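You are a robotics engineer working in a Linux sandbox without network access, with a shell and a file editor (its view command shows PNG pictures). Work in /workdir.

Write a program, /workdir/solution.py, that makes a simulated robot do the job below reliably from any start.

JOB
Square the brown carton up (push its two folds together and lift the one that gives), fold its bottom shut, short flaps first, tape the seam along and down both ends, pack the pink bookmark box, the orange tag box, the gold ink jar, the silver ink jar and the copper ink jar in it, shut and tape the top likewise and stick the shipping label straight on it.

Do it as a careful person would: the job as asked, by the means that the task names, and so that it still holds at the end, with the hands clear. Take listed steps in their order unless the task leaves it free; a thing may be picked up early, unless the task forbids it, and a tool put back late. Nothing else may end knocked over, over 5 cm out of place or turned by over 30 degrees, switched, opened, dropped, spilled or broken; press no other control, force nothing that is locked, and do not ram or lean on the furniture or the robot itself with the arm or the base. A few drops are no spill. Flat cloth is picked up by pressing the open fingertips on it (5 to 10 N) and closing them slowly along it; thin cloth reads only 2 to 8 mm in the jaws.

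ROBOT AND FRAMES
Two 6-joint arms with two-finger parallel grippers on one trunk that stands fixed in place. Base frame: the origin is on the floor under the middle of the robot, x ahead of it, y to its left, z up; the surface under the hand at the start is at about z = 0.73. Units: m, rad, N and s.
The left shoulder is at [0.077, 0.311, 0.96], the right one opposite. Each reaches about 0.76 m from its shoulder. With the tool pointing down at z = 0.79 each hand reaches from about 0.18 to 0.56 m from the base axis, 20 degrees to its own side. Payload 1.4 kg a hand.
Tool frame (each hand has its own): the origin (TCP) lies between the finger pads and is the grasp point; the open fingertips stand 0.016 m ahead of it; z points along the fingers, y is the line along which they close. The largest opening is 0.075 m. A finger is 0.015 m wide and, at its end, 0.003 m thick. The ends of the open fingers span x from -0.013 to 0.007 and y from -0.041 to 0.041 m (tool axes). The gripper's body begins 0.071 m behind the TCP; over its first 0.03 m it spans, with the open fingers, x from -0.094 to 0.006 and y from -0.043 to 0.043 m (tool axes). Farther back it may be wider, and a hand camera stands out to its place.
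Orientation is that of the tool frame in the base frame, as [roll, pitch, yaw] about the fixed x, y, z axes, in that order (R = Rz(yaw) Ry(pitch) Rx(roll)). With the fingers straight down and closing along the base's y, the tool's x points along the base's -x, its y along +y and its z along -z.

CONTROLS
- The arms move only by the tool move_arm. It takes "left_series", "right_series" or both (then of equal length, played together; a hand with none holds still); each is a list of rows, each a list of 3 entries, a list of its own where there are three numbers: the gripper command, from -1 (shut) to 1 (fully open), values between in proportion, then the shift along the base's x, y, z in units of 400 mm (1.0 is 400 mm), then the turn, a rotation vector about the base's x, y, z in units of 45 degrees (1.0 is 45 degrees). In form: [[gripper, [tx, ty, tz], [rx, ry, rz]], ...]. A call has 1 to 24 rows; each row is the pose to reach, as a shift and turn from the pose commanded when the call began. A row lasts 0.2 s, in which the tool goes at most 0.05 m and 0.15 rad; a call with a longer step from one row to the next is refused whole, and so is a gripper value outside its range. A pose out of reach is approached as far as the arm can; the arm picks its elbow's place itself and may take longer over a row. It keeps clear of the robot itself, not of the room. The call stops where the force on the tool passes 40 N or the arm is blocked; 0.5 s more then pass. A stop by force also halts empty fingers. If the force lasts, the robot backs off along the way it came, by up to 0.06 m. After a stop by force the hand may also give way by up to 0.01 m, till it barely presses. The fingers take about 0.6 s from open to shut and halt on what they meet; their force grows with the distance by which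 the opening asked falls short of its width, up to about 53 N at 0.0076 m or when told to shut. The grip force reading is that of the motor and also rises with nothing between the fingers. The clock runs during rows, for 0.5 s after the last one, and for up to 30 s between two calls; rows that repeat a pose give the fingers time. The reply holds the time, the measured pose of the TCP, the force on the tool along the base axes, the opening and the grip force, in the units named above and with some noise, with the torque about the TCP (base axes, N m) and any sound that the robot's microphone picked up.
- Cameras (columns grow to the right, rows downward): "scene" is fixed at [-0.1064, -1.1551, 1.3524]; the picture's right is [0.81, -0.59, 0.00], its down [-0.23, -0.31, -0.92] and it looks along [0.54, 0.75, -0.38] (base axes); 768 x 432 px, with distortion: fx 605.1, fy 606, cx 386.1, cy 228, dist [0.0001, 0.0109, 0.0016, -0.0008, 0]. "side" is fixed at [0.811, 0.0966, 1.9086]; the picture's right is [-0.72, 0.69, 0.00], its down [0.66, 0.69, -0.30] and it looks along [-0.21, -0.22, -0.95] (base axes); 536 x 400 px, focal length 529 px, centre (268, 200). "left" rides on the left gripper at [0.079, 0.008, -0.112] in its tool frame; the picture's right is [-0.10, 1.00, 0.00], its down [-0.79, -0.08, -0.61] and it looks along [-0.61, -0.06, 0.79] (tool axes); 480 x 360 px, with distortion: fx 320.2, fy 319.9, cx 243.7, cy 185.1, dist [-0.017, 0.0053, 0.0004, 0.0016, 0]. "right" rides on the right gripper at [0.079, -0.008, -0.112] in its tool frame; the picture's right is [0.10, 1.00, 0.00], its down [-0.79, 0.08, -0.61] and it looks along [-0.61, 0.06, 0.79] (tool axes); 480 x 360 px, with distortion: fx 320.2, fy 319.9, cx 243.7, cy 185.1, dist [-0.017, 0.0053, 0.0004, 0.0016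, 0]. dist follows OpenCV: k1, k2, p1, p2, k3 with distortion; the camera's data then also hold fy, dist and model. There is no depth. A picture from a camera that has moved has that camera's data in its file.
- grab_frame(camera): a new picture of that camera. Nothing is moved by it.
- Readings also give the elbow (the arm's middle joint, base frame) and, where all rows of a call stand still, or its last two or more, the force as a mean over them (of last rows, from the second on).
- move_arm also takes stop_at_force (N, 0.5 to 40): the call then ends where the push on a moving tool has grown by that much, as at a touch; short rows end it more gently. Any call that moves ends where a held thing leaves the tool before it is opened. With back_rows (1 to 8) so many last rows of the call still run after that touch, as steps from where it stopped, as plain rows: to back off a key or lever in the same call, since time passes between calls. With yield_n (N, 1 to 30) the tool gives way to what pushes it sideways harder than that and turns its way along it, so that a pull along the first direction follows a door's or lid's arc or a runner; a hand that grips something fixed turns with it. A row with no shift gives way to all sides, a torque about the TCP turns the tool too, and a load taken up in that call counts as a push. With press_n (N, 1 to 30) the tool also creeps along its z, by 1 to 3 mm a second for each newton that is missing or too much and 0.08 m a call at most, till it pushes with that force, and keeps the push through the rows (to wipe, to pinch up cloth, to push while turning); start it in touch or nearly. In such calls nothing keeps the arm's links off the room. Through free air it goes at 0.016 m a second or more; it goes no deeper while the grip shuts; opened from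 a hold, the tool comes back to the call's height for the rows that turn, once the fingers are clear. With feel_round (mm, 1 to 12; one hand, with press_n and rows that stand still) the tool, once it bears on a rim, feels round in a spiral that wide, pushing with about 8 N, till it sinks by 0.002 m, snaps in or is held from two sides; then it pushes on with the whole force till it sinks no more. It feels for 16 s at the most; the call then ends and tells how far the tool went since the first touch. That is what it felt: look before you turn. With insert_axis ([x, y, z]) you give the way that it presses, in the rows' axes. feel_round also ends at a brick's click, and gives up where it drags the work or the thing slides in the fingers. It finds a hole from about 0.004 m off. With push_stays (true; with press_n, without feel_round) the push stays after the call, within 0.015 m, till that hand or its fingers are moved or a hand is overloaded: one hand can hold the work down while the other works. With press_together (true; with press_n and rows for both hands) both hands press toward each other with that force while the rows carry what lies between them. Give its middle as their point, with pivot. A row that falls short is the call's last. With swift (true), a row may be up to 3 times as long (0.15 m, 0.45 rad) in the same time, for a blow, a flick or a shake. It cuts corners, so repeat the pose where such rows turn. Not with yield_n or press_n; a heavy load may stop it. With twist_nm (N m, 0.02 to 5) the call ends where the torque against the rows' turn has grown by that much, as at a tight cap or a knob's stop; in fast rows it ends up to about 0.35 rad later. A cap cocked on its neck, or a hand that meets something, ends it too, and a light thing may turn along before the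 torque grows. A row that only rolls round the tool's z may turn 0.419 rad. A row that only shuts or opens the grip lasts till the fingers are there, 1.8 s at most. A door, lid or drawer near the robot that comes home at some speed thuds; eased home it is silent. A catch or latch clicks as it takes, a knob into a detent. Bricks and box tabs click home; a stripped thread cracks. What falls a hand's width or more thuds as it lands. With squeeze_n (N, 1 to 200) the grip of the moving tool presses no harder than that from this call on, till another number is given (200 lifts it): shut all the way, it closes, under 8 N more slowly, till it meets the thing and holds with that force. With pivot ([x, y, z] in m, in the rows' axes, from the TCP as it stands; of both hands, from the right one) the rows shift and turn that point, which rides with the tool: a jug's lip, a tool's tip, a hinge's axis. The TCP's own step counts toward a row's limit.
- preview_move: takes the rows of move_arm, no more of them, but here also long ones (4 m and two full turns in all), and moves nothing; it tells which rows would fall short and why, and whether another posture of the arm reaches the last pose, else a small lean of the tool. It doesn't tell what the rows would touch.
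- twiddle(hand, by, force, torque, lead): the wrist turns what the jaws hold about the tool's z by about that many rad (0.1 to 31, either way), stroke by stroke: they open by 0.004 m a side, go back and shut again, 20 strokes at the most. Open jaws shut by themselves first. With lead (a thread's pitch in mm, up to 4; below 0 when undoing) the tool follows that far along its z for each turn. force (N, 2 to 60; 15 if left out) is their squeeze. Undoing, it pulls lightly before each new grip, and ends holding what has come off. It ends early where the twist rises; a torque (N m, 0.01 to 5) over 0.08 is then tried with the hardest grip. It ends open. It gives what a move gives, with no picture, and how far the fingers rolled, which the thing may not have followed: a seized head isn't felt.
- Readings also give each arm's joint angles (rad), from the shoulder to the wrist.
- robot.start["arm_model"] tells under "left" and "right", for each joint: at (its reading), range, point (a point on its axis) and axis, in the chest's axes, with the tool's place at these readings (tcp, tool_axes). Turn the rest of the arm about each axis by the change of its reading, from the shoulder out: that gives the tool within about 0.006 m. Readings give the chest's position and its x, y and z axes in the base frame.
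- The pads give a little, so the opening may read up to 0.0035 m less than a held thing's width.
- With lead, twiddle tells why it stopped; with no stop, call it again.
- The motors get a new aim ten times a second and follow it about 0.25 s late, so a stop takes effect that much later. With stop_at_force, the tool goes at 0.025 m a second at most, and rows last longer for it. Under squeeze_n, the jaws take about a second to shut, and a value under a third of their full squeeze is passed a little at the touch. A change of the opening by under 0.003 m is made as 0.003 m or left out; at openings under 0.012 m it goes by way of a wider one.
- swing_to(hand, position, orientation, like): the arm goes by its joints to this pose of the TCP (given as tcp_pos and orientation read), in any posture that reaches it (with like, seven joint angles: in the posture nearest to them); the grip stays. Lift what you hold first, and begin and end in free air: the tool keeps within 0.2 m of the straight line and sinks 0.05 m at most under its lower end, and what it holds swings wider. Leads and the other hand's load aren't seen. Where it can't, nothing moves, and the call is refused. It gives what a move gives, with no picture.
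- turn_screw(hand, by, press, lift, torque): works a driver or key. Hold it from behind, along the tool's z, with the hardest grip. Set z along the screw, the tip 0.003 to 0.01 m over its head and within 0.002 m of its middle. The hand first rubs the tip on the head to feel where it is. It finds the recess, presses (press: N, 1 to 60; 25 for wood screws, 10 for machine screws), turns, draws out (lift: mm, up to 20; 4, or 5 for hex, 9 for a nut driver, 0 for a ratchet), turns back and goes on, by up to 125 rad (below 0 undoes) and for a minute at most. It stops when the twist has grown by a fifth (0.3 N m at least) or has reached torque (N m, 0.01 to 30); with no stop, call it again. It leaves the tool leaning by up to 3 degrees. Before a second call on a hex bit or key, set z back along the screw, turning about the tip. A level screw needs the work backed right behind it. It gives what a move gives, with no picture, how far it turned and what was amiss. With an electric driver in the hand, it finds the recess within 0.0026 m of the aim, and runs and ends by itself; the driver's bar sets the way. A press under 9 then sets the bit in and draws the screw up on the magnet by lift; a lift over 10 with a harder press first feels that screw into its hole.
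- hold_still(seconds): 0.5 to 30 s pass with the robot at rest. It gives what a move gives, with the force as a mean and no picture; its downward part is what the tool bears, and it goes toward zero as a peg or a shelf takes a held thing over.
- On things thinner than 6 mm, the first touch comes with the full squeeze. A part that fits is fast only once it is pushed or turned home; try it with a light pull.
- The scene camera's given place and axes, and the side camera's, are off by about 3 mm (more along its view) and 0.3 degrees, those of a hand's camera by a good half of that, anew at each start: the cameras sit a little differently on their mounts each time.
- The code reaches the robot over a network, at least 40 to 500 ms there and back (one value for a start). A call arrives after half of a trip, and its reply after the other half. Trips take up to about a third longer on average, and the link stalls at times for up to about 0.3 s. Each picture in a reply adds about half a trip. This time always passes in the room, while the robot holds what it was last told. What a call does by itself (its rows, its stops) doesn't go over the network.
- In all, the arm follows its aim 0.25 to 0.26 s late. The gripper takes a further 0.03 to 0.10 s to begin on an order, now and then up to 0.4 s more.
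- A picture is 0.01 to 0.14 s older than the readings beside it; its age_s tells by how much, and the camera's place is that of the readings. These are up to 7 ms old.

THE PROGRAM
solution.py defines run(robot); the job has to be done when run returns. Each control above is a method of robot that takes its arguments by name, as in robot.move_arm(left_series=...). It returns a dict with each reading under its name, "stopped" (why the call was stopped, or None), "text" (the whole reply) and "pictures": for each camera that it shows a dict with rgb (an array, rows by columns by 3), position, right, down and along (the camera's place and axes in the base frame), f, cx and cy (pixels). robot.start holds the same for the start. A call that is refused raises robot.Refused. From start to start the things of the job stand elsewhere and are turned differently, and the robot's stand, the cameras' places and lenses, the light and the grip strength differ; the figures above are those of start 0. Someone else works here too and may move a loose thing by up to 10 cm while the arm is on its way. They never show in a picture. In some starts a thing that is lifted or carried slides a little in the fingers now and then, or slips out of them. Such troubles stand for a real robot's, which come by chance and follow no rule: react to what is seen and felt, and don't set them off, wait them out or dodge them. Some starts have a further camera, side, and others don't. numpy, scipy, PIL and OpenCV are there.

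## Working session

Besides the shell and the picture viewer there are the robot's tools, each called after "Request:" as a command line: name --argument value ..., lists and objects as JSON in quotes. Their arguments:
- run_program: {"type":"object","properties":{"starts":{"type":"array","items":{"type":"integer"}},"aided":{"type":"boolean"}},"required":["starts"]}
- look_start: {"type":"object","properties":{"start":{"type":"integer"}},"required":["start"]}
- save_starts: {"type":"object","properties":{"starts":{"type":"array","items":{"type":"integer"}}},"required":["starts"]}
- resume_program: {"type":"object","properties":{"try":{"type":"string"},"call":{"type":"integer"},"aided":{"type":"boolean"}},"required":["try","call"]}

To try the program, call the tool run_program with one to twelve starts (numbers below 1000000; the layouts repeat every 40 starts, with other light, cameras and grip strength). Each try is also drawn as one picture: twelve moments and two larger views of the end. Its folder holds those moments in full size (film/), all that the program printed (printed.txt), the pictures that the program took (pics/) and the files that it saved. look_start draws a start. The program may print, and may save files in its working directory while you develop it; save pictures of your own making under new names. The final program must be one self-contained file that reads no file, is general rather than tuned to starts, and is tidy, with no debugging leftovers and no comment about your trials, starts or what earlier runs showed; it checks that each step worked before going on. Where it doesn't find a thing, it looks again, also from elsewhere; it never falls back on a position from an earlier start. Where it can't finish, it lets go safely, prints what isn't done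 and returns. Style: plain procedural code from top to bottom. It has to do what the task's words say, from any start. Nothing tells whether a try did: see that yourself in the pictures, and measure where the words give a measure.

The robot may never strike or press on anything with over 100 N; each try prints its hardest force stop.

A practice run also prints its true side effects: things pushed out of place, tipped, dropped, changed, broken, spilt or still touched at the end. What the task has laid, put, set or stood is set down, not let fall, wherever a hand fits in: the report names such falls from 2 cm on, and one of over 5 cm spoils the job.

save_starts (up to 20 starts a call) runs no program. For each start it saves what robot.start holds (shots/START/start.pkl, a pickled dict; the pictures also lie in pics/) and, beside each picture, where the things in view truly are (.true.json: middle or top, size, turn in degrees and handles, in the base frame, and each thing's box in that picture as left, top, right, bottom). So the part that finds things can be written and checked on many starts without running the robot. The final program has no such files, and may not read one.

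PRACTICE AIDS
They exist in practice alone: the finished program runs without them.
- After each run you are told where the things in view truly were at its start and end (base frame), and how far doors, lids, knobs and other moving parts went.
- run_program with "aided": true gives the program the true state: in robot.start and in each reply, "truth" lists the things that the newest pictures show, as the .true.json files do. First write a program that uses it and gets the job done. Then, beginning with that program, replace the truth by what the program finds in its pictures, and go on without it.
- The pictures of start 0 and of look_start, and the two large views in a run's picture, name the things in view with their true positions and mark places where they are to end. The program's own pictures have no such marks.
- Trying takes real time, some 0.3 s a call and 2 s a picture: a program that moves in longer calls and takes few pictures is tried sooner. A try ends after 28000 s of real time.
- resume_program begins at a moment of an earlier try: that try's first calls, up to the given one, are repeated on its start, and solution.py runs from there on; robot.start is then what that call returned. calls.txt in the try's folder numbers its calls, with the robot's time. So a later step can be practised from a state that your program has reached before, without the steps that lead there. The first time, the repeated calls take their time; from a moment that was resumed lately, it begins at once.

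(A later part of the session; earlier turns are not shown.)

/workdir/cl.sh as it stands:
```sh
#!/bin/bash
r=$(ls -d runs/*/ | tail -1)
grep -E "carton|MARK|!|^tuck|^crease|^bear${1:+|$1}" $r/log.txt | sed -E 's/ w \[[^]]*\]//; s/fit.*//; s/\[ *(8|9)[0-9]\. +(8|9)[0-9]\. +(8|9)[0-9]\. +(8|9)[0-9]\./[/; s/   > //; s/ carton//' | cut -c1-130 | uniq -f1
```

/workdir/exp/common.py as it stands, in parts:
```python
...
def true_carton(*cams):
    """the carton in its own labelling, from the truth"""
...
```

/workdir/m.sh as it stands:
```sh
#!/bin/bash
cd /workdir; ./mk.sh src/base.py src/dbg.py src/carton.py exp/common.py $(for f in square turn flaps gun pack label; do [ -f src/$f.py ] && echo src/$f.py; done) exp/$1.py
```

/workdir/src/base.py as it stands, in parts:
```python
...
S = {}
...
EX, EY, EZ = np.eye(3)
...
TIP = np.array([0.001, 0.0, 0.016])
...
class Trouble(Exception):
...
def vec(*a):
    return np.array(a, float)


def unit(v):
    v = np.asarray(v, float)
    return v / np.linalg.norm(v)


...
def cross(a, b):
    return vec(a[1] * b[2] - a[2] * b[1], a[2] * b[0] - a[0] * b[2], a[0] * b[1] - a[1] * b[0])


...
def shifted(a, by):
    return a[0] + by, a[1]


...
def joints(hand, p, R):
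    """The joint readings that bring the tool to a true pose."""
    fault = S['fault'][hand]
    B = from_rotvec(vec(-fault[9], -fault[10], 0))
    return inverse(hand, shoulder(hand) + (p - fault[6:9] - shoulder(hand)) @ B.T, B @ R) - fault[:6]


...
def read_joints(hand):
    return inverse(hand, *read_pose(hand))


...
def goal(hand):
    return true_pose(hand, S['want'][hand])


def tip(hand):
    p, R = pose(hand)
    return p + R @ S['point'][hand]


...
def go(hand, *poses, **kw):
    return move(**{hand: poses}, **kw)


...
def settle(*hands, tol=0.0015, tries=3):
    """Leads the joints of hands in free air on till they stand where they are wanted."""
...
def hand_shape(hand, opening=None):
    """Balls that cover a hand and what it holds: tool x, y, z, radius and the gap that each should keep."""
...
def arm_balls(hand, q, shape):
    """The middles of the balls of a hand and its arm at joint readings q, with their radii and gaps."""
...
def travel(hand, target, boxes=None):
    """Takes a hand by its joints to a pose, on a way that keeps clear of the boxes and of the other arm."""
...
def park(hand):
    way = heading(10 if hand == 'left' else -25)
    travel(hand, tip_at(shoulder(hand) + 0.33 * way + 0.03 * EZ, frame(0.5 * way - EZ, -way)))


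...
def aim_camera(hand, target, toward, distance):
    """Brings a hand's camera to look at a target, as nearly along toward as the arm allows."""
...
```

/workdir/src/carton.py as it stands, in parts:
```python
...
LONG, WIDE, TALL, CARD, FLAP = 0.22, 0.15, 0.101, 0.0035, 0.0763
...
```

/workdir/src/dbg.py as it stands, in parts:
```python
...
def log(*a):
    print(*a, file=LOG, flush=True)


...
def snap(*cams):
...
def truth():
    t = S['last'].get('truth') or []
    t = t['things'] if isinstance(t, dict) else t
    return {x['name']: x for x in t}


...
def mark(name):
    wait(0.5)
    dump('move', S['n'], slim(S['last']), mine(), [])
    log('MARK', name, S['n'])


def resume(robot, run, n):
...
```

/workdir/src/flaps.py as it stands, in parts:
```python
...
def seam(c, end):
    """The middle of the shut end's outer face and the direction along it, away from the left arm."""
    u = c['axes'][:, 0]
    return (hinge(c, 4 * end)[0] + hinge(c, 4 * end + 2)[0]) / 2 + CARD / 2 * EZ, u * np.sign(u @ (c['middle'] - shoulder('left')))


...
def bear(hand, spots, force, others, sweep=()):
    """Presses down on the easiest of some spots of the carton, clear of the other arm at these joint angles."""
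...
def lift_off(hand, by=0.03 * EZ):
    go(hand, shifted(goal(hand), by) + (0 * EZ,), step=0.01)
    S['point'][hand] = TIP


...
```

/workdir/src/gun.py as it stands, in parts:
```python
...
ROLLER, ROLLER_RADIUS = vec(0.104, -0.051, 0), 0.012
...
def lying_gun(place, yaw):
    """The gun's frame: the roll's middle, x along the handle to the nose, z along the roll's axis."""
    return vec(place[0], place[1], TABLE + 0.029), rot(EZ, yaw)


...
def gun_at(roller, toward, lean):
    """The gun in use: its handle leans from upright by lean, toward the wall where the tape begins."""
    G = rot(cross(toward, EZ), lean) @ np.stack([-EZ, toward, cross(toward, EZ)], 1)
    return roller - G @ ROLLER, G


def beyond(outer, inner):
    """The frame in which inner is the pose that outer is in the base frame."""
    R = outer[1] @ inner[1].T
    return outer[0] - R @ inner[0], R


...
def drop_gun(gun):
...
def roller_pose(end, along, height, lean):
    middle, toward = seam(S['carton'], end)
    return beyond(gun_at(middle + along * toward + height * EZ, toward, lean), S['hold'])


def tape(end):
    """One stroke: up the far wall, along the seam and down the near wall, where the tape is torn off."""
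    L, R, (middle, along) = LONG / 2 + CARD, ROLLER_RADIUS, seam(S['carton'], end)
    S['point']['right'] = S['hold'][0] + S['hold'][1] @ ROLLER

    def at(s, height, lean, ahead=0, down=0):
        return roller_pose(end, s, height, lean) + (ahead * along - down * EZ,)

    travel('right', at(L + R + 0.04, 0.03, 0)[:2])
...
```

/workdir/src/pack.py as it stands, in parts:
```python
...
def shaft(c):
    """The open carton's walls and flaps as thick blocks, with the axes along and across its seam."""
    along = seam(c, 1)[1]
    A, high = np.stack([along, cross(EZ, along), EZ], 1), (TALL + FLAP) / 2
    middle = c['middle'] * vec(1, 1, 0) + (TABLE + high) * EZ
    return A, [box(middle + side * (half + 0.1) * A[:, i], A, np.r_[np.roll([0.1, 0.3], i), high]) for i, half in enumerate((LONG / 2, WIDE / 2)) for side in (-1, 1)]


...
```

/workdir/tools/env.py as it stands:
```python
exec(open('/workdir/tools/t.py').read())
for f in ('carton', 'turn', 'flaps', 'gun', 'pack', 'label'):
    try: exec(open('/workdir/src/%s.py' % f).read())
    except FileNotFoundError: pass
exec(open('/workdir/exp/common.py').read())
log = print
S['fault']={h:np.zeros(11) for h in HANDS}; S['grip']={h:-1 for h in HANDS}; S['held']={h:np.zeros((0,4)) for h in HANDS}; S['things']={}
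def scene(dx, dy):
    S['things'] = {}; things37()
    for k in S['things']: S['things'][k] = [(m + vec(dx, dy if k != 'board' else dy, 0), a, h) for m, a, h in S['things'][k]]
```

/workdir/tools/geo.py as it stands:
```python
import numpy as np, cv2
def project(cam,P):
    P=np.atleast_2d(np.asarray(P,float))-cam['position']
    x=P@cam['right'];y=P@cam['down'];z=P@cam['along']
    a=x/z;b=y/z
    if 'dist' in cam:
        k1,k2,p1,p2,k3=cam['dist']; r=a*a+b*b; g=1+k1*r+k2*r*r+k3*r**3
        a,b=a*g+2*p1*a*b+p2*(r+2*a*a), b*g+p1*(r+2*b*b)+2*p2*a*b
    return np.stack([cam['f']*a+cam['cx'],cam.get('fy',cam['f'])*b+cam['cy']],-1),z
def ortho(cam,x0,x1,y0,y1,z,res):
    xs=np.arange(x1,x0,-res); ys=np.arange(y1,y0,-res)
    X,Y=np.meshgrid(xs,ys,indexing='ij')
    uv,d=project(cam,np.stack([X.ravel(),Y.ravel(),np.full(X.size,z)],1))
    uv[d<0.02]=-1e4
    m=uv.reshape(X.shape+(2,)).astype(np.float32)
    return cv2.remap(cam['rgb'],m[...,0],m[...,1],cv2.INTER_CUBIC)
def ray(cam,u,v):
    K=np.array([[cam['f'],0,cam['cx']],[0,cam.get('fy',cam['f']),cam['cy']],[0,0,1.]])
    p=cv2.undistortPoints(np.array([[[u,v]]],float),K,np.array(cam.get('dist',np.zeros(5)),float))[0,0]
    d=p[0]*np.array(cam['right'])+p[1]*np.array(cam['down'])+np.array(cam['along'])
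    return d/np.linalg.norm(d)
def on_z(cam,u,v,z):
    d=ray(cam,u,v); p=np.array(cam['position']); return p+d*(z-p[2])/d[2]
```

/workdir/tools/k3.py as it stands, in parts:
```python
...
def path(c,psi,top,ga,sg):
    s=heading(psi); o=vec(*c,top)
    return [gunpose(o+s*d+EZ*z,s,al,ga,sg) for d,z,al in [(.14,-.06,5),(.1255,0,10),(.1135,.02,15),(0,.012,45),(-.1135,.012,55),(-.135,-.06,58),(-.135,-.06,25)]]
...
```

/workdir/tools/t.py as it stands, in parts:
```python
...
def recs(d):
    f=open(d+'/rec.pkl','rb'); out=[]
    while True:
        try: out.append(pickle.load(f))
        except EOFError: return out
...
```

```bash
cd /workdir && ./cl.sh
```

```text
tuck 4 [0. 0. 0. 0. 0. 0. 0. 0. 0. 0. 0. 0. 0.] 0.08 [ 0.64 -0.66 -0.4 ] [-0.28  0.29 -0.92]
#558 [ 455. -186.  782.] u [-0.69  0.72  0.  ] open 88 [ 51. 92.  0. 97.] 
#562 [ 452. -185.  782.] u [-0.71  0.71  0.  ] open 88 [ 52. 92.  0. 98.] 
#566 [ 451. -185.  782.] u [-0.71  0.71 -0.  ] open 88 [ 52. 92.  0. 98.] 
#570 [ 451. -185.  782.] u [-0.71  0.71 -0.  ] open 88 [ 69. 92.  0. 98.] 
#574 [ 451. -185.  782.] u [-0.71  0.7  -0.  ] open 88 [ 76. 98.  0. 98.] 
#578 [ 450. -185.  782.] u [-0.71  0.7  -0.  ] open 88 [ 90. 98.  0. 99.] 
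#584 [ 450. -185.  782.] u [-0.71  0.7   0.  ] open 88 [ 90. 97.  0. 90.] 
bear 0.0006924131056142234 [ 0.17 -0.   -0.98] [-0.49  0.87 -0.09]
#592 [ 450. -185.  782.] u [-0.71  0.7   0.  ] open 88 [ 90. 92.  0. 90.] 
MARK first 593
tuck 6 [0. 0. 0. 0. 0. 0. 0. 0. 0. 0. 0. 0. 0.] -0.08 [ 0.62 -0.61 -0.49] [-0.35  0.34 -0.87]
#599 [ 451. -184.  782.] u [-0.71  0.71  0.  ] open 87 [ 90. 92. 50. 90.] 
#603 [ 451. -184.  782.] u [-0.7   0.71  0.  ] open 88 [ 90. 92. 55. 90.] 
#607 [ 450. -184.  782.] u [-0.7   0.71  0.  ] open 88 [ 90. 92. 62. 90.] 
#611 [ 451. -184.  782.] u [-0.7   0.71  0.  ] open 88 [ 90. 92. 67. 90.] 
#615 [ 451. -183.  782.] u [-0.7   0.71  0.  ] open 88 [ 90. 92. 72. 90.] 
#619 [ 451. -183.  782.] u [-0.7   0.71  0.  ] open 87 [ 90. 92. 82. 90.] 
#625 [ 451. -183.  782.] u [-0.7   0.72  0.  ] open 87 [ 90. 92. 45. 90.] 
#630 [ 451. -183.  782.] u [-0.7   0.71  0.  ] open 87 [ 90. 92. 47. 90.] 
#632 [ 451. -183.  782.] u [-0.7   0.72  0.  ] open 87 [ 90. 92. 72. 90.] 
#634 [ 451. -183.  782.] u [-0.7   0.72  0.  ] open 87 [ 90. 92. 88. 90.] 
#636 [ 451. -183.  782.] u [-0.7   0.72  0.  ] open 87 [ 90. 92. 90. 90.] 
MARK folded 641
MARK gun 653
     ! heard: rip
#659 [ 452. -183.  782.] u [-0.7   0.72  0.  ] open 87 [ 90. 92. 90. 90.] 
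     ! heard: snap, rip, rip
     ! heard: rip
#663 [ 452. -183.  782.] u [-0.7   0.72  0.  ] open 87 [ 90. 92. 90. 90.] 
     ! heard: rip, rip
#665 [ 452. -183.  782.] u [-0.7   0.72  0.  ] open 87 [ 90. 92. 90. 90.] 
bear 0.3828020753803685 [-0.06 -0.76 -0.64] [-0.78  0.44 -0.44]
MARK steady 671
     ! heard: snap, rip, rip
#673 [ 452. -183.  782.] u [-0.7   0.72  0.  ] open 87 [ 90. 92. 90. 90.] 
     ! heard: rip, rip
#675 [ 452. -183.  782.] u [-0.7   0.72  0.  ] open 87 [ 90. 92. 90. 90.] 
     ! heard: snap
#683 [ 452. -183.  782.] u [-0.7   0.72  0.  ] open 87 [ 90. 92. 90. 90.] 
MARK taped 690
```

```bash
cd /workdir && sed -n '/MARK gun/,$p' runs/065_start37/log.txt | grep -v carton | cut -c1-110; ls runs/065_start37/pics | tail -16 | tr '\n' ' '; python3 - <<'E'
from PIL import Image
import glob
f=sorted(glob.glob('/workdir/runs/065_start37/pics/*.png'))
sc=[x for x in f if 'scene' in x][-12:]
sd=[x for x in f if 'side' in x][-1]
W=Image.new('RGB',(1440,900))
for i,x in enumerate([sc[k] for k in (0,1,2,3,5,8,9,11)]):
    W.paste(Image.open(x).crop((200,60,560,360)),(360*(i%4),300*(i//4)))
W.paste(Image.open(sd).crop((160,120,400,270)).resize((480,300)),(0,600))
W.paste(Image.open(sc[-1]).crop((240,200,480,350)).resize((480,300)),(480,600))
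W.save('/workdir/v/a.png')
E
```

```text
MARK gun 653
travel right 0.011 [0.023 0.047]
  #654 r [ 501. -312.  920.] e [-66. -10.  55.] F [ 5. -4. -2.] w21.8/59 
  #655 r [ 572. -302.  870.] e [ 5. -1.  5.] F [ 1. -2. -2.] w21.8/59 
  #656 r [ 560. -294.  774.] e [ 1. -0. -0.] F [-1.  1. -3.] w21.8/59 
  #657 r [ 548. -278.  770.] e [ 7. -3. -5.] F [ 5. -3. -5.] w21.8/59 
  #658 r [ 544. -274.  770.] e [ 5. -2. -4.] F [ 8. -6. -6.] w21.8/60 
     ! heard: rip
  #660 r [ 543. -273.  816.] e [ 5. -1. -7.] F [ 5. -4. -6.] w21.8/60 
     ! heard: snap, rip, rip
  #661 r [ 519. -254.  841.] e [-12.  10.  -6.] F [ 3. -0.  0.] w21.8/59 
     ! heard: rip
  #662 r [ 520. -255.  841.] e [-11.   8.  -6.] F [ 3. -2.  2.] w21.8/59 
  #664 r [ 443. -183.  840.] e [-9. -1. -6.] F [ 3. -1.  0.] w21.8/59 
     ! heard: rip, rip
  #666 l [ 380. -110.  852.] e [ -1.   1. -13.] F [ 2. -3. -1.] w30.4/0 
bear 0.3828020753803685 [-0.06 -0.76 -0.64] [-0.78  0.44 -0.44]
travel left 0.003 [0.027 0.031]
  #667 l [434. -82. 863.] e [  0.  -1. -11.] F [-3.  3.  1.] w0.0/0 
  #668 l [435. -82. 873.] e [ 2. -1. -1.] F [-4.  1. -1.] w0.0/1 
  #669 l [434. -81. 840.] e [-0. -0. -3.] F [-1. -0.  1.] w0.0/1 
  #670 l [433. -81. 834.] e [-0. -0. -4.] F [-1.  1. 14.] w0.0/0 
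MARK steady 671
  #672 r [ 406. -143.  843.] e [-3. -4. -4.] F [3. 0. 2.] w21.8/59 
     ! heard: snap, rip, rip
  #674 r [ 371. -104.  832.] e [ -8.   5. -15.] F [-1. -1. -3.] w21.8/59 
     ! heard: rip, rip
  #676 r [ 363. -109.  827.] e [ -9.  -8. -20.] F [-0. -2. -4.] w21.8/59 
  #678 r [ 365. -112.  836.] e [ -2. -17.  -7.] F [-0. -3. -3.] w21.8/59 
  #680 r [ 369. -124.  844.] e [  5. -31.  10.] F [-1.  0. -1.] w21.8/59 
  #682 r [ 371. -151.  850.] e [  7. -59.  25.] F [ 0. -1. -2.] w21.8/59 
     ! heard: snap
  #684 r [ 375. -188.  849.] e [ 11. -96.  82.] F [-1.  1.  9.] w21.8/59 
  #686 r [330. -58. 799.] e [ 1. -1.  4.] F [ 1. -1. -7.] w21.8/58 
  #688 r [329. -54. 890.] e [-0.  3.  5.] F [-1.  0. -6.] w21.8/58 
  #689 l [432. -78. 853.] e [ -2.   3. -16.] F [-1.  0. -2.] w0.0/1 
MARK taped 690
748_scene.json 748_scene.png 750_scene.json 750_scene.png 752_scene.json 752_scene.png 754_scene.json 754_scene.png 756_scene.json 756_scene.png 758_scene.json 758_scene.png 762_side.json 762_side.png 763_scene.json 763_scene.png 
```

View /workdir/v/a.png

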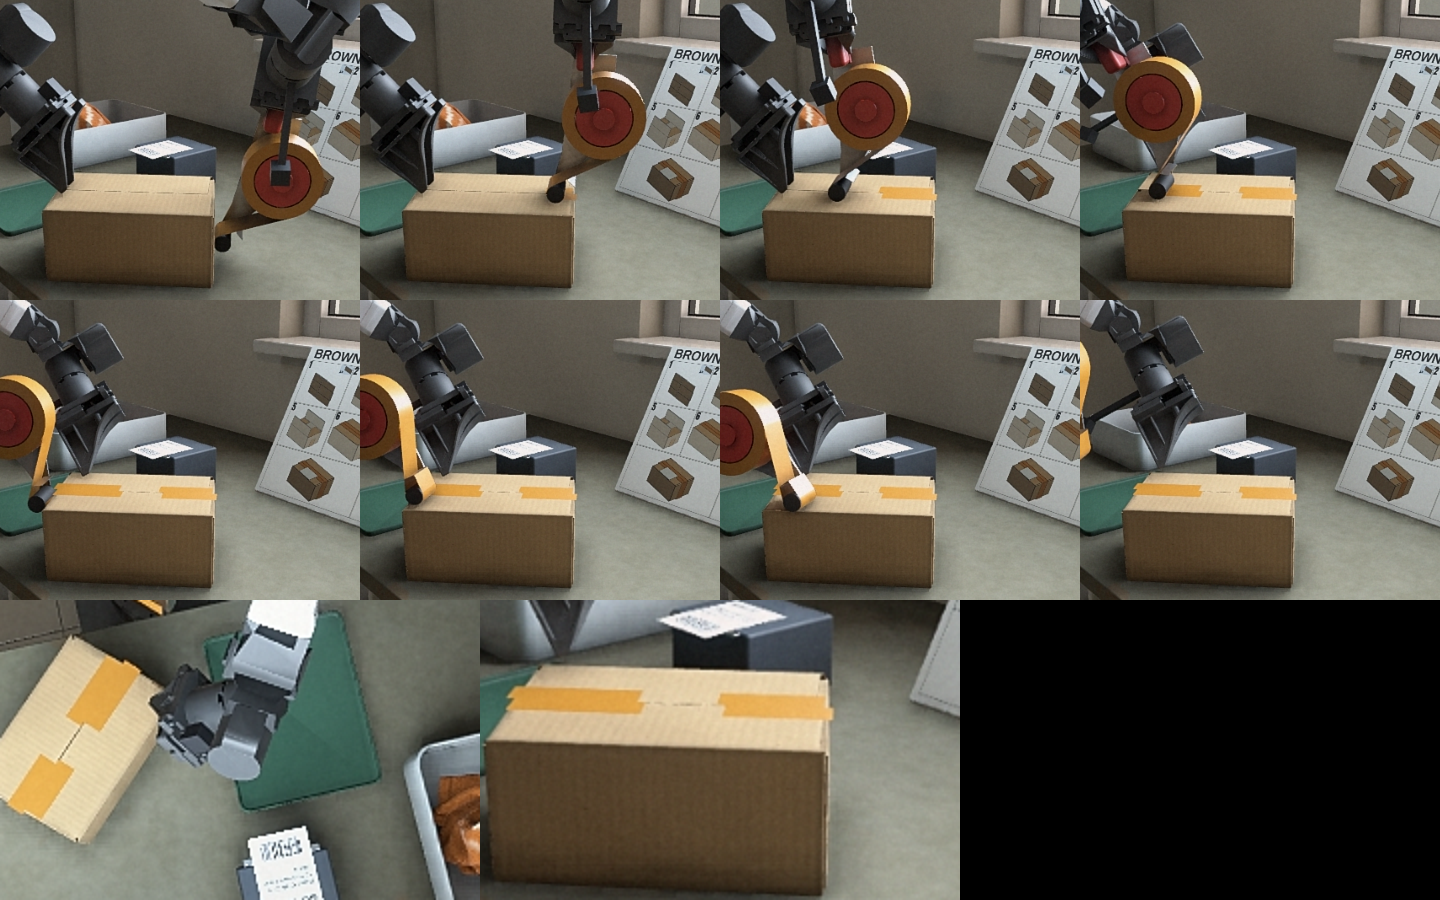

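```bash
cd /workdir && cat tools/t.py | head -40; cat > tools/k24.py <<'E'
import sys; sys.path.insert(0,'tools')
from env import *
R=recs('065_start37')
for r in R:
    if r[0]=='move' and r[1] in (674,676,678,680,682,684):
        S.update(r[3]); S['last']=r[2]
        q=read_joints('right'); m,rad,_=arm_balls('right',q,hand_shape('right'))
        print(r[1],'q',np.degrees(q).round(0),'want',np.degrees(S['want']['right']).round(0),'wrist',m[-5].round(3),'motor',m[-8:-5].round(2).tolist(), 'cam',m[80].round(3))
E
python3 tools/k24.py
```

```text
exec(open('/workdir/src/base.py').read())
np.set_printoptions(precision=3, suppress=True, linewidth=200)
import sys; sys.path.insert(0,'/workdir/tools')
import pickle, glob
from geo import *
from scipy.optimize import least_squares
from scipy.ndimage import map_coordinates, gaussian_filter
def recs(d):
    f=open(d+'/rec.pkl','rb'); out=[]
    while True:
        try: out.append(pickle.load(f))
        except EOFError: return out
def jac(h,q):
    p,R=forward(h,q); J=np.zeros((6,6))
    for j in range(6):
        p1,R1=forward(h,q+np.eye(6)[j]*1e-5); J[:3,j]=(p1-p)/1e-5; J[3:,j]=rotvec(R1@R.T)/1e-5
    return J
def scat(x,y,c,xr,yr,title,w=250,h=200):
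    im=np.full((h,w,3),255,np.uint8); X=lambda v:int((v-xr[0])/(xr[1]-xr[0])*(w-1)); Y=lambda v:int((yr[1]-v)/(yr[1]-yr[0])*(h-1))
    for v in range(int(yr[0]),int(yr[1])+1): cv2.line(im,(0,Y(v)),(w,Y(v)),(210,)*3 if v else (90,)*3)
    cv2.line(im,(X(0),0),(X(0),h),(90,)*3); c=(c-c.min())/(np.ptp(c)+1e-9)
    for a,b,k in zip(x,y,c): cv2.circle(im,(X(a),Y(b)),2,(int(255*(1-k)),0,int(255*k)),-1)
    cv2.putText(im,title,(3,14),0,.45,(0,0,0)); cv2.rectangle(im,(0,0),(w-1,h-1),(0,0,0)); return im
def truecam(r):
    cam,last,fault=dict(r[3]),r[4],r[6]; h=r[2]
    for k in ('position','right','down','along'): cam[k]=np.array(cam[k],float)
    if h not in HANDS: return cam
    p0,R0=read_pose(h,last); p,R=true_pose(h,inverse(h,p0,R0),fault[h]); D=R@R0.T
    for k in ('right','down','along'): cam[k]=D@cam[k]
    cam['position']=p+D@(cam['position']-p0); return cam
def plane(cam,o,u,v,ur,vr,res=0.0003,grid=0.01):
    us=np.arange(*ur,res); vs=np.arange(*vr,res); U,V=np.meshgrid(us,vs)
    uv,z=project(cam,o+U.reshape(-1,1)*u+V.reshape(-1,1)*v); m=uv.reshape(U.shape+(2,)).astype(np.float32)
    im=cv2.remap(cam['rgb'][...,::-1].copy(),m[...,0],m[...,1],cv2.INTER_CUBIC)
    im=(255*(im/255.)**.6).astype(np.uint8)
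    for g in np.arange(-40,40)*grid:
        c=(0,0,255) if abs(g)<1e-6 else (0,255,255); o2=im.copy()
        cv2.line(o2,(int((g-ur[0])/res),0),(int((g-ur[0])/res),5000),c); cv2.line(o2,(0,int((g-vr[0])/res)),(5000,int((g-vr[0])/res)),c); im=cv2.addWeighted(im,.6,o2,.4,0)
    return imTraceback (most recent call last):
  File "/workdir/tools/k24.py", line 3, in <module>
    R=recs('065_start37')
  File "<string>", line 9, in recs
FileNotFoundError: [Errno 2] No such file or directory: '065_start37/rec.pkl'
```

```bash
cd /workdir && python3 - <<'E'
from PIL import Image
W=Image.new('RGB',(1536,432))
W.paste(Image.open('runs/065_start37/pics/754_scene.png'),(0,0))
W.paste(Image.open('runs/065_start37/pics/762_side.png'),(768,0))
W.save('v/a.png')
E
```

```text
(no output)
```

View /workdir/v/a.png

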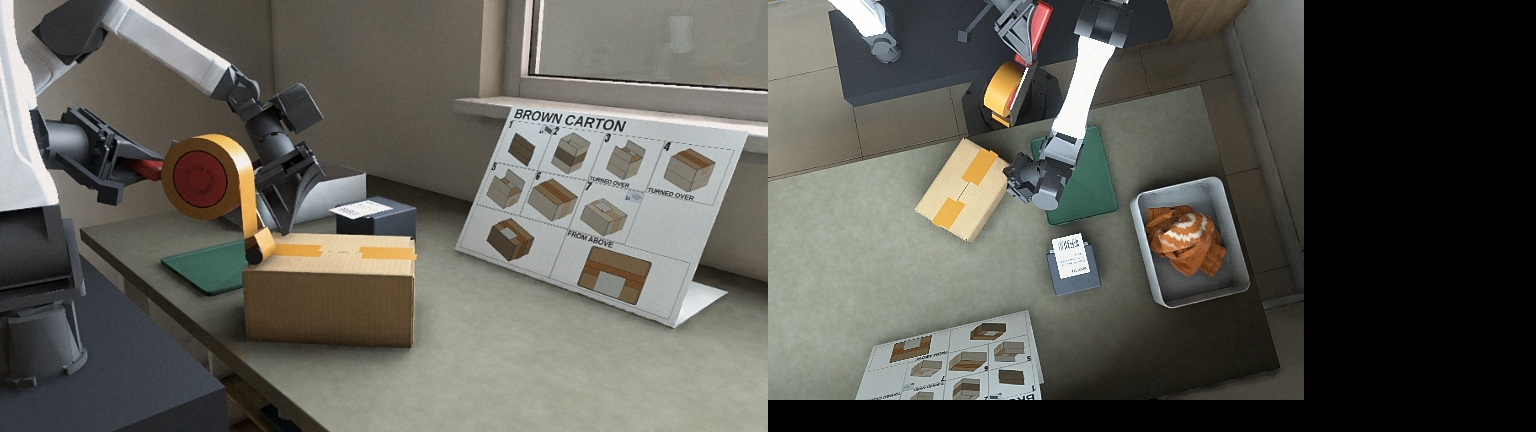

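```bash
cd /workdir && sed -i "s#recs('065#recs('runs/065#" tools/k24.py && python3 tools/k24.py
```

```text
674 q [ 72. -13. 144. -21. -40. -36.] want [ 71. -15. 144. -21. -40. -39.] wrist [ 0.118 -0.129  1.096] motor [[0.15, -0.05, 1.12], [0.15, -0.03, 1.15], [0.13, -0.09, 1.11]] cam [ 0.213 -0.13   0.97 ]
676 q [ 75.  -9. 144. -21. -43. -37.] want [ 76. -11. 144. -24. -45. -40.] wrist [ 0.109 -0.118  1.086] motor [[0.13, -0.03, 1.1], [0.14, -0.02, 1.13], [0.12, -0.08, 1.1]] cam [ 0.202 -0.126  0.963]
678 q [ 79.  -4. 144. -27. -51. -42.] want [ 80.  -5. 144. -29. -50. -42.] wrist [ 0.098 -0.103  1.07 ] motor [[0.11, -0.02, 1.09], [0.12, -0.0, 1.11], [0.11, -0.06, 1.08]] cam [ 0.192 -0.117  0.958]
680 q [ 81.   1. 145. -33. -56. -47.] want [ 82.   1. 144. -35. -53. -44.] wrist [ 0.092 -0.094  1.051] motor [[0.11, -0.01, 1.07], [0.11, 0.01, 1.1], [0.1, -0.05, 1.06]] cam [ 0.187 -0.115  0.953]
682 q [ 81.   4. 146. -36. -60. -50.] want [ 82.   3. 145. -38. -53. -44.] wrist [ 0.092 -0.096  1.039] motor [[0.11, -0.01, 1.05], [0.11, 0.01, 1.08], [0.1, -0.05, 1.05]] cam [ 0.186 -0.126  0.949]
684 q [ 81.  17. 149. -52. -65. -61.] want [ 82.  17. 149. -57. -53. -44.] wrist [ 0.092 -0.095  0.988] motor [[0.11, -0.01, 1.0], [0.11, 0.01, 1.03], [0.1, -0.05, 1.0]] cam [ 0.184 -0.137  0.923]
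```

```bash
cd /workdir && python3 - <<'E'
s=open('src/gun.py').read()
a=s.index("def tape(end)")
s=s[:a]+'''def round_corner(t):
    """The roller's way over a top edge, t being the way gone since it was level with the top: how far it is out and up, and the way it presses."""
    a, b = np.clip(t / ROLLER_RADIUS, 0, np.pi / 2), np.interp(t, [-0.014, 0.033], [0, np.pi / 2])
    return ROLLER_RADIUS * np.cos(a) - max(t - ROLLER_RADIUS * a, 0), ROLLER_RADIUS * np.sin(a) + min(t, 0), -np.cos(b), -np.sin(b)


def roll_along(way, off):
    """Rolls through poses with a push each. Where the roller meets the carton earlier or later than planned, the way is shifted to suit."""
    for p, R, force in way:
        if not go('right', (p + off, R, force), step=0.012):
            raise Trouble('the tape gun was stopped')
        miss, into = tip('right') - p - off - R @ S['point']['right'], unit(force)
        off = np.clip(off + into * np.clip(miss @ into, -0.007, 0.007), -0.025, 0.025)
        log('     off', (1000 * off @ shaft(S['carton'])[0]).round(0), 'miss', (1000 * miss @ shaft(S['carton'])[0]).round(0), 'F', (S['last']['right_wrist_force'] @ shaft(S['carton'])[0]).round(0))
    return off


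def tape(end):
    """One stroke: up the far wall, along the seam and down the near wall, where the tape is torn off."""
    L, (middle, along) = LONG / 2 + CARD, seam(S['carton'], end)
    S['point']['right'] = S['hold'][0] + S['hold'][1] @ ROLLER

    def at(side, t, lean, force=0, clear=0):
        out, up, inward, down = round_corner(t)
        return roller_pose(end, side * (L + out + clear), up, lean) + (force * (side * inward * along + down * EZ),)

    up = [at(1, t, np.interp(t, [0, 0.04], [-10, 8]), 5.5) for t in (-0.06, -0.06, -0.04, -0.022, -0.012, -0.005, 0.002, 0.009, 0.016, 0.023, 0.03)]
    up += [at(1, t, 10, 7) for t in (0.04, 0.07, 0.1, 0.132)]
    down = [at(-1, t, lean, 7) for t, lean in ((0.11, 18), (0.085, 27), (0.06, 36), (0.042, 43))]
    down += [at(-1, t, np.interp(t, [-0.01, 0.03], [54, 46]), 5.5) for t in (0.03, 0.023, 0.016, 0.009, 0.002, -0.005, -0.012, -0.022, -0.04, -0.062)]
    travel('right', at(1, 0, 0, clear=0.045)[:2])
    go('right', at(1, -0.06, -10, clear=0.03), step=0.02)
    settle('right', tries=1)
    go('right', at(1, -0.06, -10, clear=0.006), step=0.008, rest=0)
    off = roll_along(up, np.zeros(3))
    true_carton('scene')
    lift_off('left', 0.03 * EZ - 0.01 * along)
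    bear('left', [middle + s * along + 0.058 * cross(EZ, along) for s in (-0.085, -0.06, -0.03)], 11, [joints('right', *w[:2]) for w in down])
    mark('steady')
    off = roll_along(down, off)
    true_carton('scene')
    go('right', *[shifted(at(-1, t, 54, clear=clear), off) + (0 * EZ,) for t, clear in ((-0.062, 0), (-0.045, 0.05))], step=0.008)
    true_carton('scene')
    go('right', shifted(goal('right'), 0.09 * EZ))
    lift_off('left')
    S['point']['right'] = TIP
'''
open('src/gun.py','w').write(s)
E
cat > exp/a8.py <<'E'

def run(robot):
    resume(robot, '065_start37', 653)
    tape(1)
    mark('taped')
    snap('side', 'scene')
    park('left')
    snap('left')
E
./m.sh a8 && W=0.022 python3 tools/dry.py 065_start37 653 2>&1| tail -1
```

```text
dry ok 48 calls 954 s
```

Request:
resume_program --try "065_start37" --call 653 --aided true

```text
start 37: the program ran to its end; ended at 961 s after 50 calls; force stops 0; side effects: tape gun is still touched; picture: runs/066_start37/film.png
truly, at the start (base frame, m): brown carton middle [0.46, -0.155, 0.732], turned -90.0 degrees; pink bookmark box middle [0.385, 0.105, 0.746], turned -90.0 degrees; brown carton inside top [0.415, -0.155, 0.808], turned -90.0 degrees; orange tag box middle [0.47, 0.105, 0.75], turned -90.0 degrees; gold ink jar middle [0.548, 0.169, 0.754], turned -90.0 degrees; silver ink jar middle [0.548, 0.105, 0.754], turned -90.0 degrees; copper ink jar middle [0.548, 0.041, 0.754], turned -90.0 degrees; shipping label middle [0.677, 0.04, 0.805], turned -90.0 degrees; brown carton left bottom flap middle [0.375, -0.12, 0.738], turned to 0.0 degrees (shut 90.0, open 0.0); brown carton front bottom flap middle [0.371, -0.155, 0.732], turned to 0.0 degrees (shut 90.0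, open 0.0); brown carton left wall middle [0.46, -0.12, 0.738], turned to 2.0 degrees (shut 90.0, open 0.0); brown carton back bottom flap middle [0.371, -0.305, 0.741], turned to 0.0 degrees (shut 90.0, open 0.0); brown carton right bottom flap middle [0.375, -0.34, 0.734], turned to -0.0 degrees (shut 90.0, open 0.0); brown carton back wall middle [0.46, -0.305, 0.741], turned to 178.0 degrees (shut 90.0, open 0.0); brown carton left top flap middle [0.545, -0.12, 0.738], turned to 0.0 degrees (shut 90.0, open 0.0); brown carton right wall middle [0.46, -0.34, 0.734], turned to 2.0 degrees (shut 90.0, open 0.0)
truly, at the end (base frame, m): brown carton middle [0.505, -0.127, 0.782], turned -46.0 degrees; shipping label middle [0.677, 0.04, 0.805], turned -90.0 degrees; red tape gun middle [0.269, -0.004, 0.98], turned -45.0 degrees; brown carton left top flap middle [0.402, -0.129, 0.828], turned to 92.1 degrees (shut 90.0, open 0.0); brown carton left wall middle [0.374, -0.103, 0.782], turned to 87.4 degrees (shut 90.0, open 0.0); brown carton front top flap middle [0.477, -0.154, 0.833], turned to 90.3 degrees (shut 90.0, open 0.0); brown carton back top flap middle [0.427, -0.212, 0.833], turned to 90.2 degrees (shut 90.0, open 0.0); order tray middle [0.465, 0.105, 0.735], turned -90.0 degrees; brown carton back wall middle [0.399, -0.239, 0.782], turned to 92.6 degrees (shut 90.0, open 0.0); orange t-shirt middle [0.701, 0.353, 0.766], its own corners (two of the hem, then the upper outer ends) [[0.705, 0.274, 0.735], [0.697, 0.346, 0.735], [0.799, 0.403, 0.735], [0.624, 0.299, 0.735]], the middle of its top edge [0.723, 0.437, 0.739], 21% lying open; brown carton back bottom flap middle [0.427, -0.212, 0.732], turned to 90.0 degrees (shut 90.0, open 0.0);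 shirt basket middle [0.71, 0.35, 0.772], turned 0.0 degrees; brown carton right top flap middle [0.502, -0.237, 0.829], turned to 90.0 degrees (shut 90.0, open 0.0)
truly, parts that move: brown carton left bottom flap turns from 90 (shut) to 0 (open) degrees: 0 at the start, 0 to 89.7 on the way, 89.7 at the end; brown carton front bottom flap turns from 90 (shut) to 0 (open) degrees: 0 at the start, 0 to 0 on the way, 0 at the end; brown carton left wall turns from 90 (shut) to 0 (open) degrees: 2 at the start, 2 to 87.5 on the way, 87.4 at the end; brown carton back bottom flap turns from 90 (shut) to 0 (open) degrees: 0 at the start, 0 to 90 on the way, 90 at the end; brown carton right bottom flap turns from 90 (shut) to 0 (open) degrees: -0 at the start, -0 to -0 on the way, -0 at the end; brown carton back wall turns from 90 (shut) to 0 (open) degrees: 178 at the start, 92.5 to 178 on the way, 92.6 at the end; brown carton left top flap turns from 90 (shut) to 0 (open) degrees: 0 at the start, 0 to 100.7 on the way, 92.1 at the end; brown carton right wall turns from 90 (shut) to 0 (open) degrees: 2 at the start, 2 to 87.5 on the way, 87.4 at the end
```

```bash
cd /workdir && ./cl.sh '  off'
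```

```text
     ! heard: rip
     off [ 5. -0. -0.] miss [ 5.  2. -4.] F [10.  0. -5.]
     off [ 4. -0. -0.] miss [-1.  1. -1.] F [ 1. -1. -6.]
     ! heard: snap, rip
     off [ 4. -0. -0.] miss [-0.  1. -7.] F [ 4.  1. -6.]
     ! heard: rip
     off [ 4. -0. -0.] miss [ 0.  1. -6.] F [ 6.  1. -7.]
     ! heard: rip
     off [ 3. -0. -0.] miss [ -1.   1. -10.] F [ 7.  1. -7.]
     off [-0. -0. -1.] miss [  1.  -0. -13.] F [ 7.  0. -6.]
     off [-3. -0. -2.] miss [  5.  -1. -14.] F [10.  3. -4.]
     off [-5. -0. -5.] miss [ 12.  -5. -17.] F [10.  1. -3.]
     off [-7. -0. -9.] miss [ 22.  -8. -19.] F [10.  2. -3.]
     off [ -9.   0. -14.] miss [ 32. -10. -17.] F [ 9.  1. -3.]
     off [-10.  -0. -21.] miss [ 42. -13. -15.] F [ 8.  3. -3.]
     off [-10.  -0. -25.] miss [ 53. -19. -11.] F [ 9.  3. -2.]
     off [-10.  -0. -25.] miss [ 82. -23.  -2.] F [12.  3. -4.]
     ! heard: rip
     off [-10.  -0. -18.] miss [30. 12. 19.] F [3. 2. 5.]
     ! heard: rip
     off [-10.  -0. -11.] miss [10.  9. 11.] F [2. 1. 5.]
#673 [ 452. -183.  782.] u [-0.7   0.72  0.  ] open 87 [ 90. 92. 90. 90.] 
bear 0.3828020753803685 [-0.06 -0.76 -0.64] [-0.78  0.44 -0.44]
MARK steady 679
     ! heard: rip
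     off [-10.  -0.  -6.] miss [0. 5. 5.] F [1. 3. 3.]
     ! heard: rip
     off [-10.  -0.  -6.] miss [-2. -1.  1.] F [1. 3. 5.]
     ! heard: rip
     off [-10.  -0.  -5.] miss [3. 0. 0.] F [1. 0. 4.]
     ! heard: rip
     off [-10.  -0.  -4.] miss [ 3. -1.  1.] F [2. 0. 5.]
     off [ -9.   0. -11.] miss [ -4.  -9. -17.] F [ 2. -1. -4.]
     off [ -7.   0. -18.] miss [  6. -21. -23.] F [ 1. -0. -2.]
     off [ -3.   0. -24.] miss [ 11. -21. -17.] F [-0.  1. -2.]
     off [  2.   0. -25.] miss [ 14. -19. -14.] F [-2.  1. -2.]
     off [  8.   0. -25.] miss [ 14. -18. -10.] F [-2. -0. -3.]
     off [ 15.   0. -25.] miss [  9. -13.  -8.] F [-4. -1. -2.]
     ! heard: rip
     off [ 18.   0. -25.] miss [ 3. -6. -4.] F [-6. -1. -3.]
     off [ 18.   0. -25.] miss [-0. -2.  1.] F [-7. -1. -2.]
     ! heard: snap, rip
     off [ 18.   0. -25.] miss [-0. -2.  1.] F [-6. -2. -2.]
     ! heard: rip
     off [ 17.   0. -25.] miss [-0. -2. -0.] F [-6. -1. -2.]
#694 [ 452. -183.  782.] u [-0.7   0.72  0.  ] open 87 [ 90. 92. 90. 90.] 
     ! heard: snap
MARK taped 699
```

```bash
cd /workdir && python3 - <<'E'
s=open('src/gun.py').read()
a=s.index("def round_corner(t)")
s=s[:a]+'''def roller_to(place, lean, force, **kw):
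    along = seam(S['carton'], 0)[1]
    if not go('right', beyond(gun_at(place, along, lean), S['hold']) + (force,), **kw):
        raise Trouble('the tape gun was stopped')
    return tip('right') - place


def roll_face(start, ahead, into, stations, edge=None):
    """Rolls along a face of the carton through stations of distance, lean and force, following the face where it is felt.
    From the distance edge on it creeps till the roller sinks round the corner, and gives the start on the next face."""
    level = 0
    for gone, lean, force in stations:
        sunk = roller_to(start + gone * ahead + level * into, lean, force * into + (1.5 * ahead if gone else 0), step=0.012) @ into
        log('     off %.0f level %.0f sunk %.0f' % (1000 * gone, 1000 * level, 1000 * sunk), 'miss', (1000 * (tip('right') - start - gone * ahead - level * into) @ shaft(S['carton'])[0]).round(0), 'F', (S['last']['right_wrist_force'] @ shaft(S['carton'])[0]).round(0))
        if edge is None or gone < edge:
            level += np.sign(sunk) * np.clip(abs(sunk) - 0.003, 0, 0.008)
        elif sunk > 0.007:
            return start + ahead * ((tip('right') - start) @ ahead) + (level + ROLLER_RADIUS) * into
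    if edge is not None:
        raise Trouble('the tape gun did not come round the carton\\'s edge')
    return start + gone * ahead + level * into


def creep(start, lean, force):
    return [(start + 0.0045 * i, lean, force) for i in range(13)]


def tape(end):
    """One stroke: up the far wall, along the seam and down the near wall, where the tape is torn off."""
    middle, along = seam(S['carton'], end)
    S['point']['right'] = S['hold'][0] + S['hold'][1] @ ROLLER
    start = middle + (LONG / 2 + CARD + ROLLER_RADIUS) * along - 0.062 * EZ
    travel('right', beyond(gun_at(start + 0.045 * along + 0.06 * EZ, along, 0), S['hold']))
    roller_to(start + 0.03 * along, -10, 0 * EZ, step=0.02)
    settle('right', tries=1)
    roller_to(start + 0.008 * along, -10, 0 * EZ, step=0.008, rest=0)
    start = roll_face(start, EZ, -along, [(0, -10, 6), (0.005, -10, 6), (0.024, -10, 6)] + creep(0.04, -8, 5), 0.044)
    start = roll_face(start, -along, -EZ, [(0, -3, 6), (0.004, 0, 7), (0.03, 8, 7), (0.07, 10, 7), (0.113, 12, 7)])
    true_carton('scene')
    lift_off('left', 0.03 * EZ - 0.01 * along)
    stroke = [beyond(gun_at(middle - s * along + z * EZ, along, lean), S['hold']) for s, z, lean in ((0, 0.012, 12), (0.06, 0.012, 32), (0.12, 0.012, 50), (0.13, -0.06, 54))]
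    bear('left', [middle + s * along + 0.058 * cross(EZ, along) for s in (-0.085, -0.06, -0.03)], 11, [joints('right', *pose) for pose in stroke])
    mark('steady')
    start = roll_face(start, -along, -EZ, [(0.025, 21, 7), (0.05, 31, 7), (0.072, 41, 7)] + creep(0.086, 47, 5), 0.09)
    start = roll_face(start, -EZ, along, [(0, 51, 6), (0.002, 53, 6), (0.006, 54, 6), (0.02, 54, 6), (0.04, 54, 6), (0.06, 54, 6)])
    true_carton('scene')
    roller_to(start - 0.004 * along, 54, 0 * EZ, rest=0)
    roller_to(start - 0.05 * along + 0.015 * EZ, 54, 0 * EZ, step=0.008)
    true_carton('scene')
    go('right', shifted(goal('right'), 0.09 * EZ))
    lift_off('left')
    S['point']['right'] = TIP
'''
open('src/gun.py','w').write(s)
E
./m.sh a8; python3 -c "import ast;ast.parse(open('solution.py').read())"
```

```text
(no output)
```

Request:
resume_program --try "065_start37" --call 653 --aided true

```text
start 37: the program ran to its end; ended at 958 s after 48 calls; force stops 0; side effects: tape gun is still touched; picture: runs/067_start37/film.png
truly, at the start (base frame, m): brown carton middle [0.46, -0.155, 0.732], turned -90.0 degrees; pink bookmark box middle [0.385, 0.105, 0.746], turned -90.0 degrees; brown carton inside top [0.415, -0.155, 0.808], turned -90.0 degrees; orange tag box middle [0.47, 0.105, 0.75], turned -90.0 degrees; gold ink jar middle [0.548, 0.169, 0.754], turned -90.0 degrees; silver ink jar middle [0.548, 0.105, 0.754], turned -90.0 degrees; copper ink jar middle [0.548, 0.041, 0.754], turned -90.0 degrees; shipping label middle [0.677, 0.04, 0.805], turned -90.0 degrees; brown carton left bottom flap middle [0.375, -0.12, 0.738], turned to 0.0 degrees (shut 90.0, open 0.0); brown carton front bottom flap middle [0.371, -0.155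, 0.732], turned to 0.0 degrees (shut 90.0, open 0.0); brown carton left wall middle [0.46, -0.12, 0.738], turned to 2.0 degrees (shut 90.0, open 0.0); brown carton back bottom flap middle [0.371, -0.305, 0.741], turned to 0.0 degrees (shut 90.0, open 0.0); brown carton right bottom flap middle [0.375, -0.34, 0.734], turned to -0.0 degrees (shut 90.0, open 0.0); brown carton back wall middle [0.46, -0.305, 0.741], turned to 178.0 degrees (shut 90.0, open 0.0); brown carton left top flap middle [0.545, -0.12, 0.738], turned to 0.0 degrees (shut 90.0, open 0.0); brown carton right wall middle [0.46, -0.34, 0.734], turned to 2.0 degrees (shut 90.0, open 0.0)
truly, at the end (base frame, m): brown carton middle [0.504, -0.127, 0.782], turned -46.0 degrees; shipping label middle [0.677, 0.04, 0.805], turned -90.0 degrees; red tape gun middle [0.266, 0.0, 0.997], turned -45.0 degrees; brown carton left top flap middle [0.401, -0.129, 0.828], turned to 92.1 degrees (shut 90.0, open 0.0); brown carton left wall middle [0.373, -0.103, 0.782], turned to 87.4 degrees (shut 90.0, open 0.0); brown carton front top flap middle [0.477, -0.154, 0.833], turned to 90.3 degrees (shut 90.0, open 0.0); brown carton back top flap middle [0.426, -0.212, 0.833], turned to 90.2 degrees (shut 90.0, open 0.0); order tray middle [0.465, 0.105, 0.735], turned -90.0 degrees; orange t-shirt middle [0.701, 0.353, 0.766], its own corners (two of the hem, then the upper outer ends) [[0.705, 0.274, 0.735], [0.697, 0.346, 0.735], [0.799, 0.403, 0.735], [0.624, 0.299, 0.735]], the middle of its top edge [0.723, 0.437, 0.739], 21% lying open; brown carton back wall middle [0.399, -0.239, 0.782], turned to 92.6 degrees (shut 90.0, open 0.0); shirt basket middle [0.71, 0.35, 0.772], turned 0.0 degrees; brown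 carton back bottom flap middle [0.426, -0.212, 0.732], turned to 90.0 degrees (shut 90.0, open 0.0); brown carton right top flap middle [0.502, -0.237, 0.829], turned to 90.0 degrees (shut 90.0, open 0.0)
truly, parts that move: brown carton left bottom flap turns from 90 (shut) to 0 (open) degrees: 0 at the start, 0 to 0 on the way, 0 at the end; brown carton front bottom flap turns from 90 (shut) to 0 (open) degrees: 0 at the start, 0 to 0 on the way, 0 at the end; brown carton left wall turns from 90 (shut) to 0 (open) degrees: 2 at the start, 2 to 87.4 on the way, 87.4 at the end; brown carton back bottom flap turns from 90 (shut) to 0 (open) degrees: 0 at the start, 0 to 90.1 on the way, 90 at the end; brown carton right bottom flap turns from 90 (shut) to 0 (open) degrees: -0 at the start, -0 to -0 on the way, -0 at the end; brown carton back wall turns from 90 (shut) to 0 (open) degrees: 178 at the start, 92.6 to 178 on the way, 92.6 at the end; brown carton left top flap turns from 90 (shut) to 0 (open) degrees: 0 at the start, 0 to 92.1 on the way, 92.1 at the end; brown carton right wall turns from 90 (shut) to 0 (open) degrees: 2 at the start, 2 to 87.4 on the way, 87.4 at the end
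```

```bash
cd /workdir && ./cl.sh '  off'
```

```text
     ! heard: rip
     off 0 level 0 sunk -4 miss [ 4.  2. -3.] F [11.  0. -4.]
     off 5 level -1 sunk -2 miss [ 2.  1. -0.] F [ 6.  0. -7.]
     ! heard: snap, rip
     off 24 level -1 sunk -2 miss [ 2.  2. -0.] F [ 6.  0. -7.]
     ! heard: rip
     off 40 level -1 sunk -4 miss [ 4. 10. 10.] F [ 8.  2. -3.]
     off 44 level -2 sunk -3 miss [3. 9. 6.] F [ 4. -0. -7.]
     off 49 level -2 sunk -3 miss [3. 9. 6.] F [ 5.  0. -7.]
     ! heard: rip
     off 54 level -2 sunk 2 miss [-2.  8. 10.] F [ 5. -0. -4.]
     off 58 level -2 sunk 57 miss [-57.  -1.  14.] F [-0.  0. -4.]
     off 0 level 0 sunk 6 miss [-30.  -8.  -6.] F [4. 1. 2.]
     off 4 level 3 sunk 3 miss [-33.  -7.  -3.] F [ 5. -0.  5.]
     ! heard: rip
     off 30 level 4 sunk 2 miss [-25.  -2.  -2.] F [3. 0. 5.]
     ! heard: rip
     off 70 level 4 sunk 2 miss [-23.  -1.  -2.] F [4. 1. 4.]
     ! heard: rip
     off 113 level 4 sunk 3 miss [-21.  -0.  -3.] F [3. 2. 4.]
#671 [ 452. -183.  782.] u [-0.7   0.72  0.  ] open 87 [ 90. 92. 90. 90.] 
bear 0.3828020753803685 [-0.06 -0.76 -0.64] [-0.78  0.44 -0.44]
MARK steady 677
     ! heard: rip
     off 25 level 0 sunk 1 miss [-20.   3.  -1.] F [2. 2. 5.]
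     ! heard: rip
     off 50 level 0 sunk -0 miss [-14.   8.   0.] F [-0.  1.  5.]
     ! heard: rip
     off 72 level 0 sunk -1 miss [-14.  11.   1.] F [1. 1. 5.]
     ! heard: rip
     off 86 level 0 sunk -3 miss [-12.  10.   3.] F [-0.  1.  4.]
     off 90 level 0 sunk -3 miss [-9. 10.  3.] F [ 2. -1.  1.]
     off 95 level 0 sunk -3 miss [-7.  9.  3.] F [ 3. -2.  1.]
     off 99 level 0 sunk 23 miss [-21.  -3. -23.] F [ 2. -1. -4.]
     ! heard: rip
     off 0 level 0 sunk 10 miss [10. -8.  0.] F [-2. -1. -5.]
     off 2 level 7 sunk 3 miss [ 3. -8. -4.] F [-5. -0. -1.]
     off 6 level 7 sunk 3 miss [ 3. -8. -7.] F [-4.  1. -2.]
     ! heard: rip
     off 20 level 7 sunk 3 miss [ 3. -7. -5.] F [-5. -0. -2.]
     ! heard: rip, snap, rip
     off 40 level 7 sunk 3 miss [ 3. -7. -5.] F [-6. -0. -1.]
     off 60 level 7 sunk 3 miss [ 3. -7. -5.] F [-5.  1. -2.]
#691 [ 452. -183.  782.] u [-0.7   0.72 -0.  ] open 87 [ 90. 92. 90. 90.] 
     ! heard: snap
MARK taped 697
```

```bash
cd /workdir && grep -B1 heard runs/057_start37/log.txt | grep -v '^--' | cut -c1-90; cat > exp/a9.py <<'E'

def run(robot):
    resume(robot, '067_start37', 697)
    park('left')
    gun = lying_gun((.47, -.56), 45)
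    travel('right', shifted(beyond(gun, S['hold']), .05 * EZ))
    drop_gun(gun)
    mark('dropped')
    middle, along = seam(S['carton'], 1)
    aim_camera('right', middle + .11 * along - .04 * EZ, -along - .5 * EZ, .22)
    snap('right')
    park('right')
    aim_camera('left', middle - .11 * along - .04 * EZ, along - .7 * EZ, .22)
    snap('left')
    lab = vec(.66, .04, .805)
    aim_camera('left', lab, EX - .3 * EZ, .2)
    snap('left')
    aim_camera('left', lab, .3 * EX - EZ, .2)
    snap('left')
    log([x for n, x in truth().items() if 'label' in n])
E
./m.sh a9;  W=0.022 python3 tools/dry.py 067_start37 697 2>&1| tail -1
```

```text
  #242 r [ 538. -292.  891.] e [ 3. -2. -5.] F [ 0. -3. -8.] w21.8/58 
     ! heard: rip, rip
  #248 r [ 442. -196.  916.] e [-9.  1. -5.] F [ 3. -1.  3.] w21.8/58 
     ! heard: rip
  #251 l [434. -92. 938.] e [-2.  3. -5.] F [-5.  3. -1.] w0.0/46 
     ! heard: rip
  #257 r [ 407. -152.  918.] e [-4.  1. -3.] F [ 3. -0.  2.] w21.8/59 
     ! heard: rip, rip
  #259 r [ 373. -113.  908.] e [ -8.   8. -13.] F [-1.  2. -2.] w21.8/59 
     ! heard: rip
  #269 r [ 368. -131.  864.] e [  1. -27.  15.] F [-3.  3. -3.] w21.8/59 
     ! heard: rip
  #273 r [333. -66. 961.] e [-0.  1.  2.] F [ 0.  1. -7.] w21.8/59 
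     ! heard: snap
dry ok 18 calls 994 s
```

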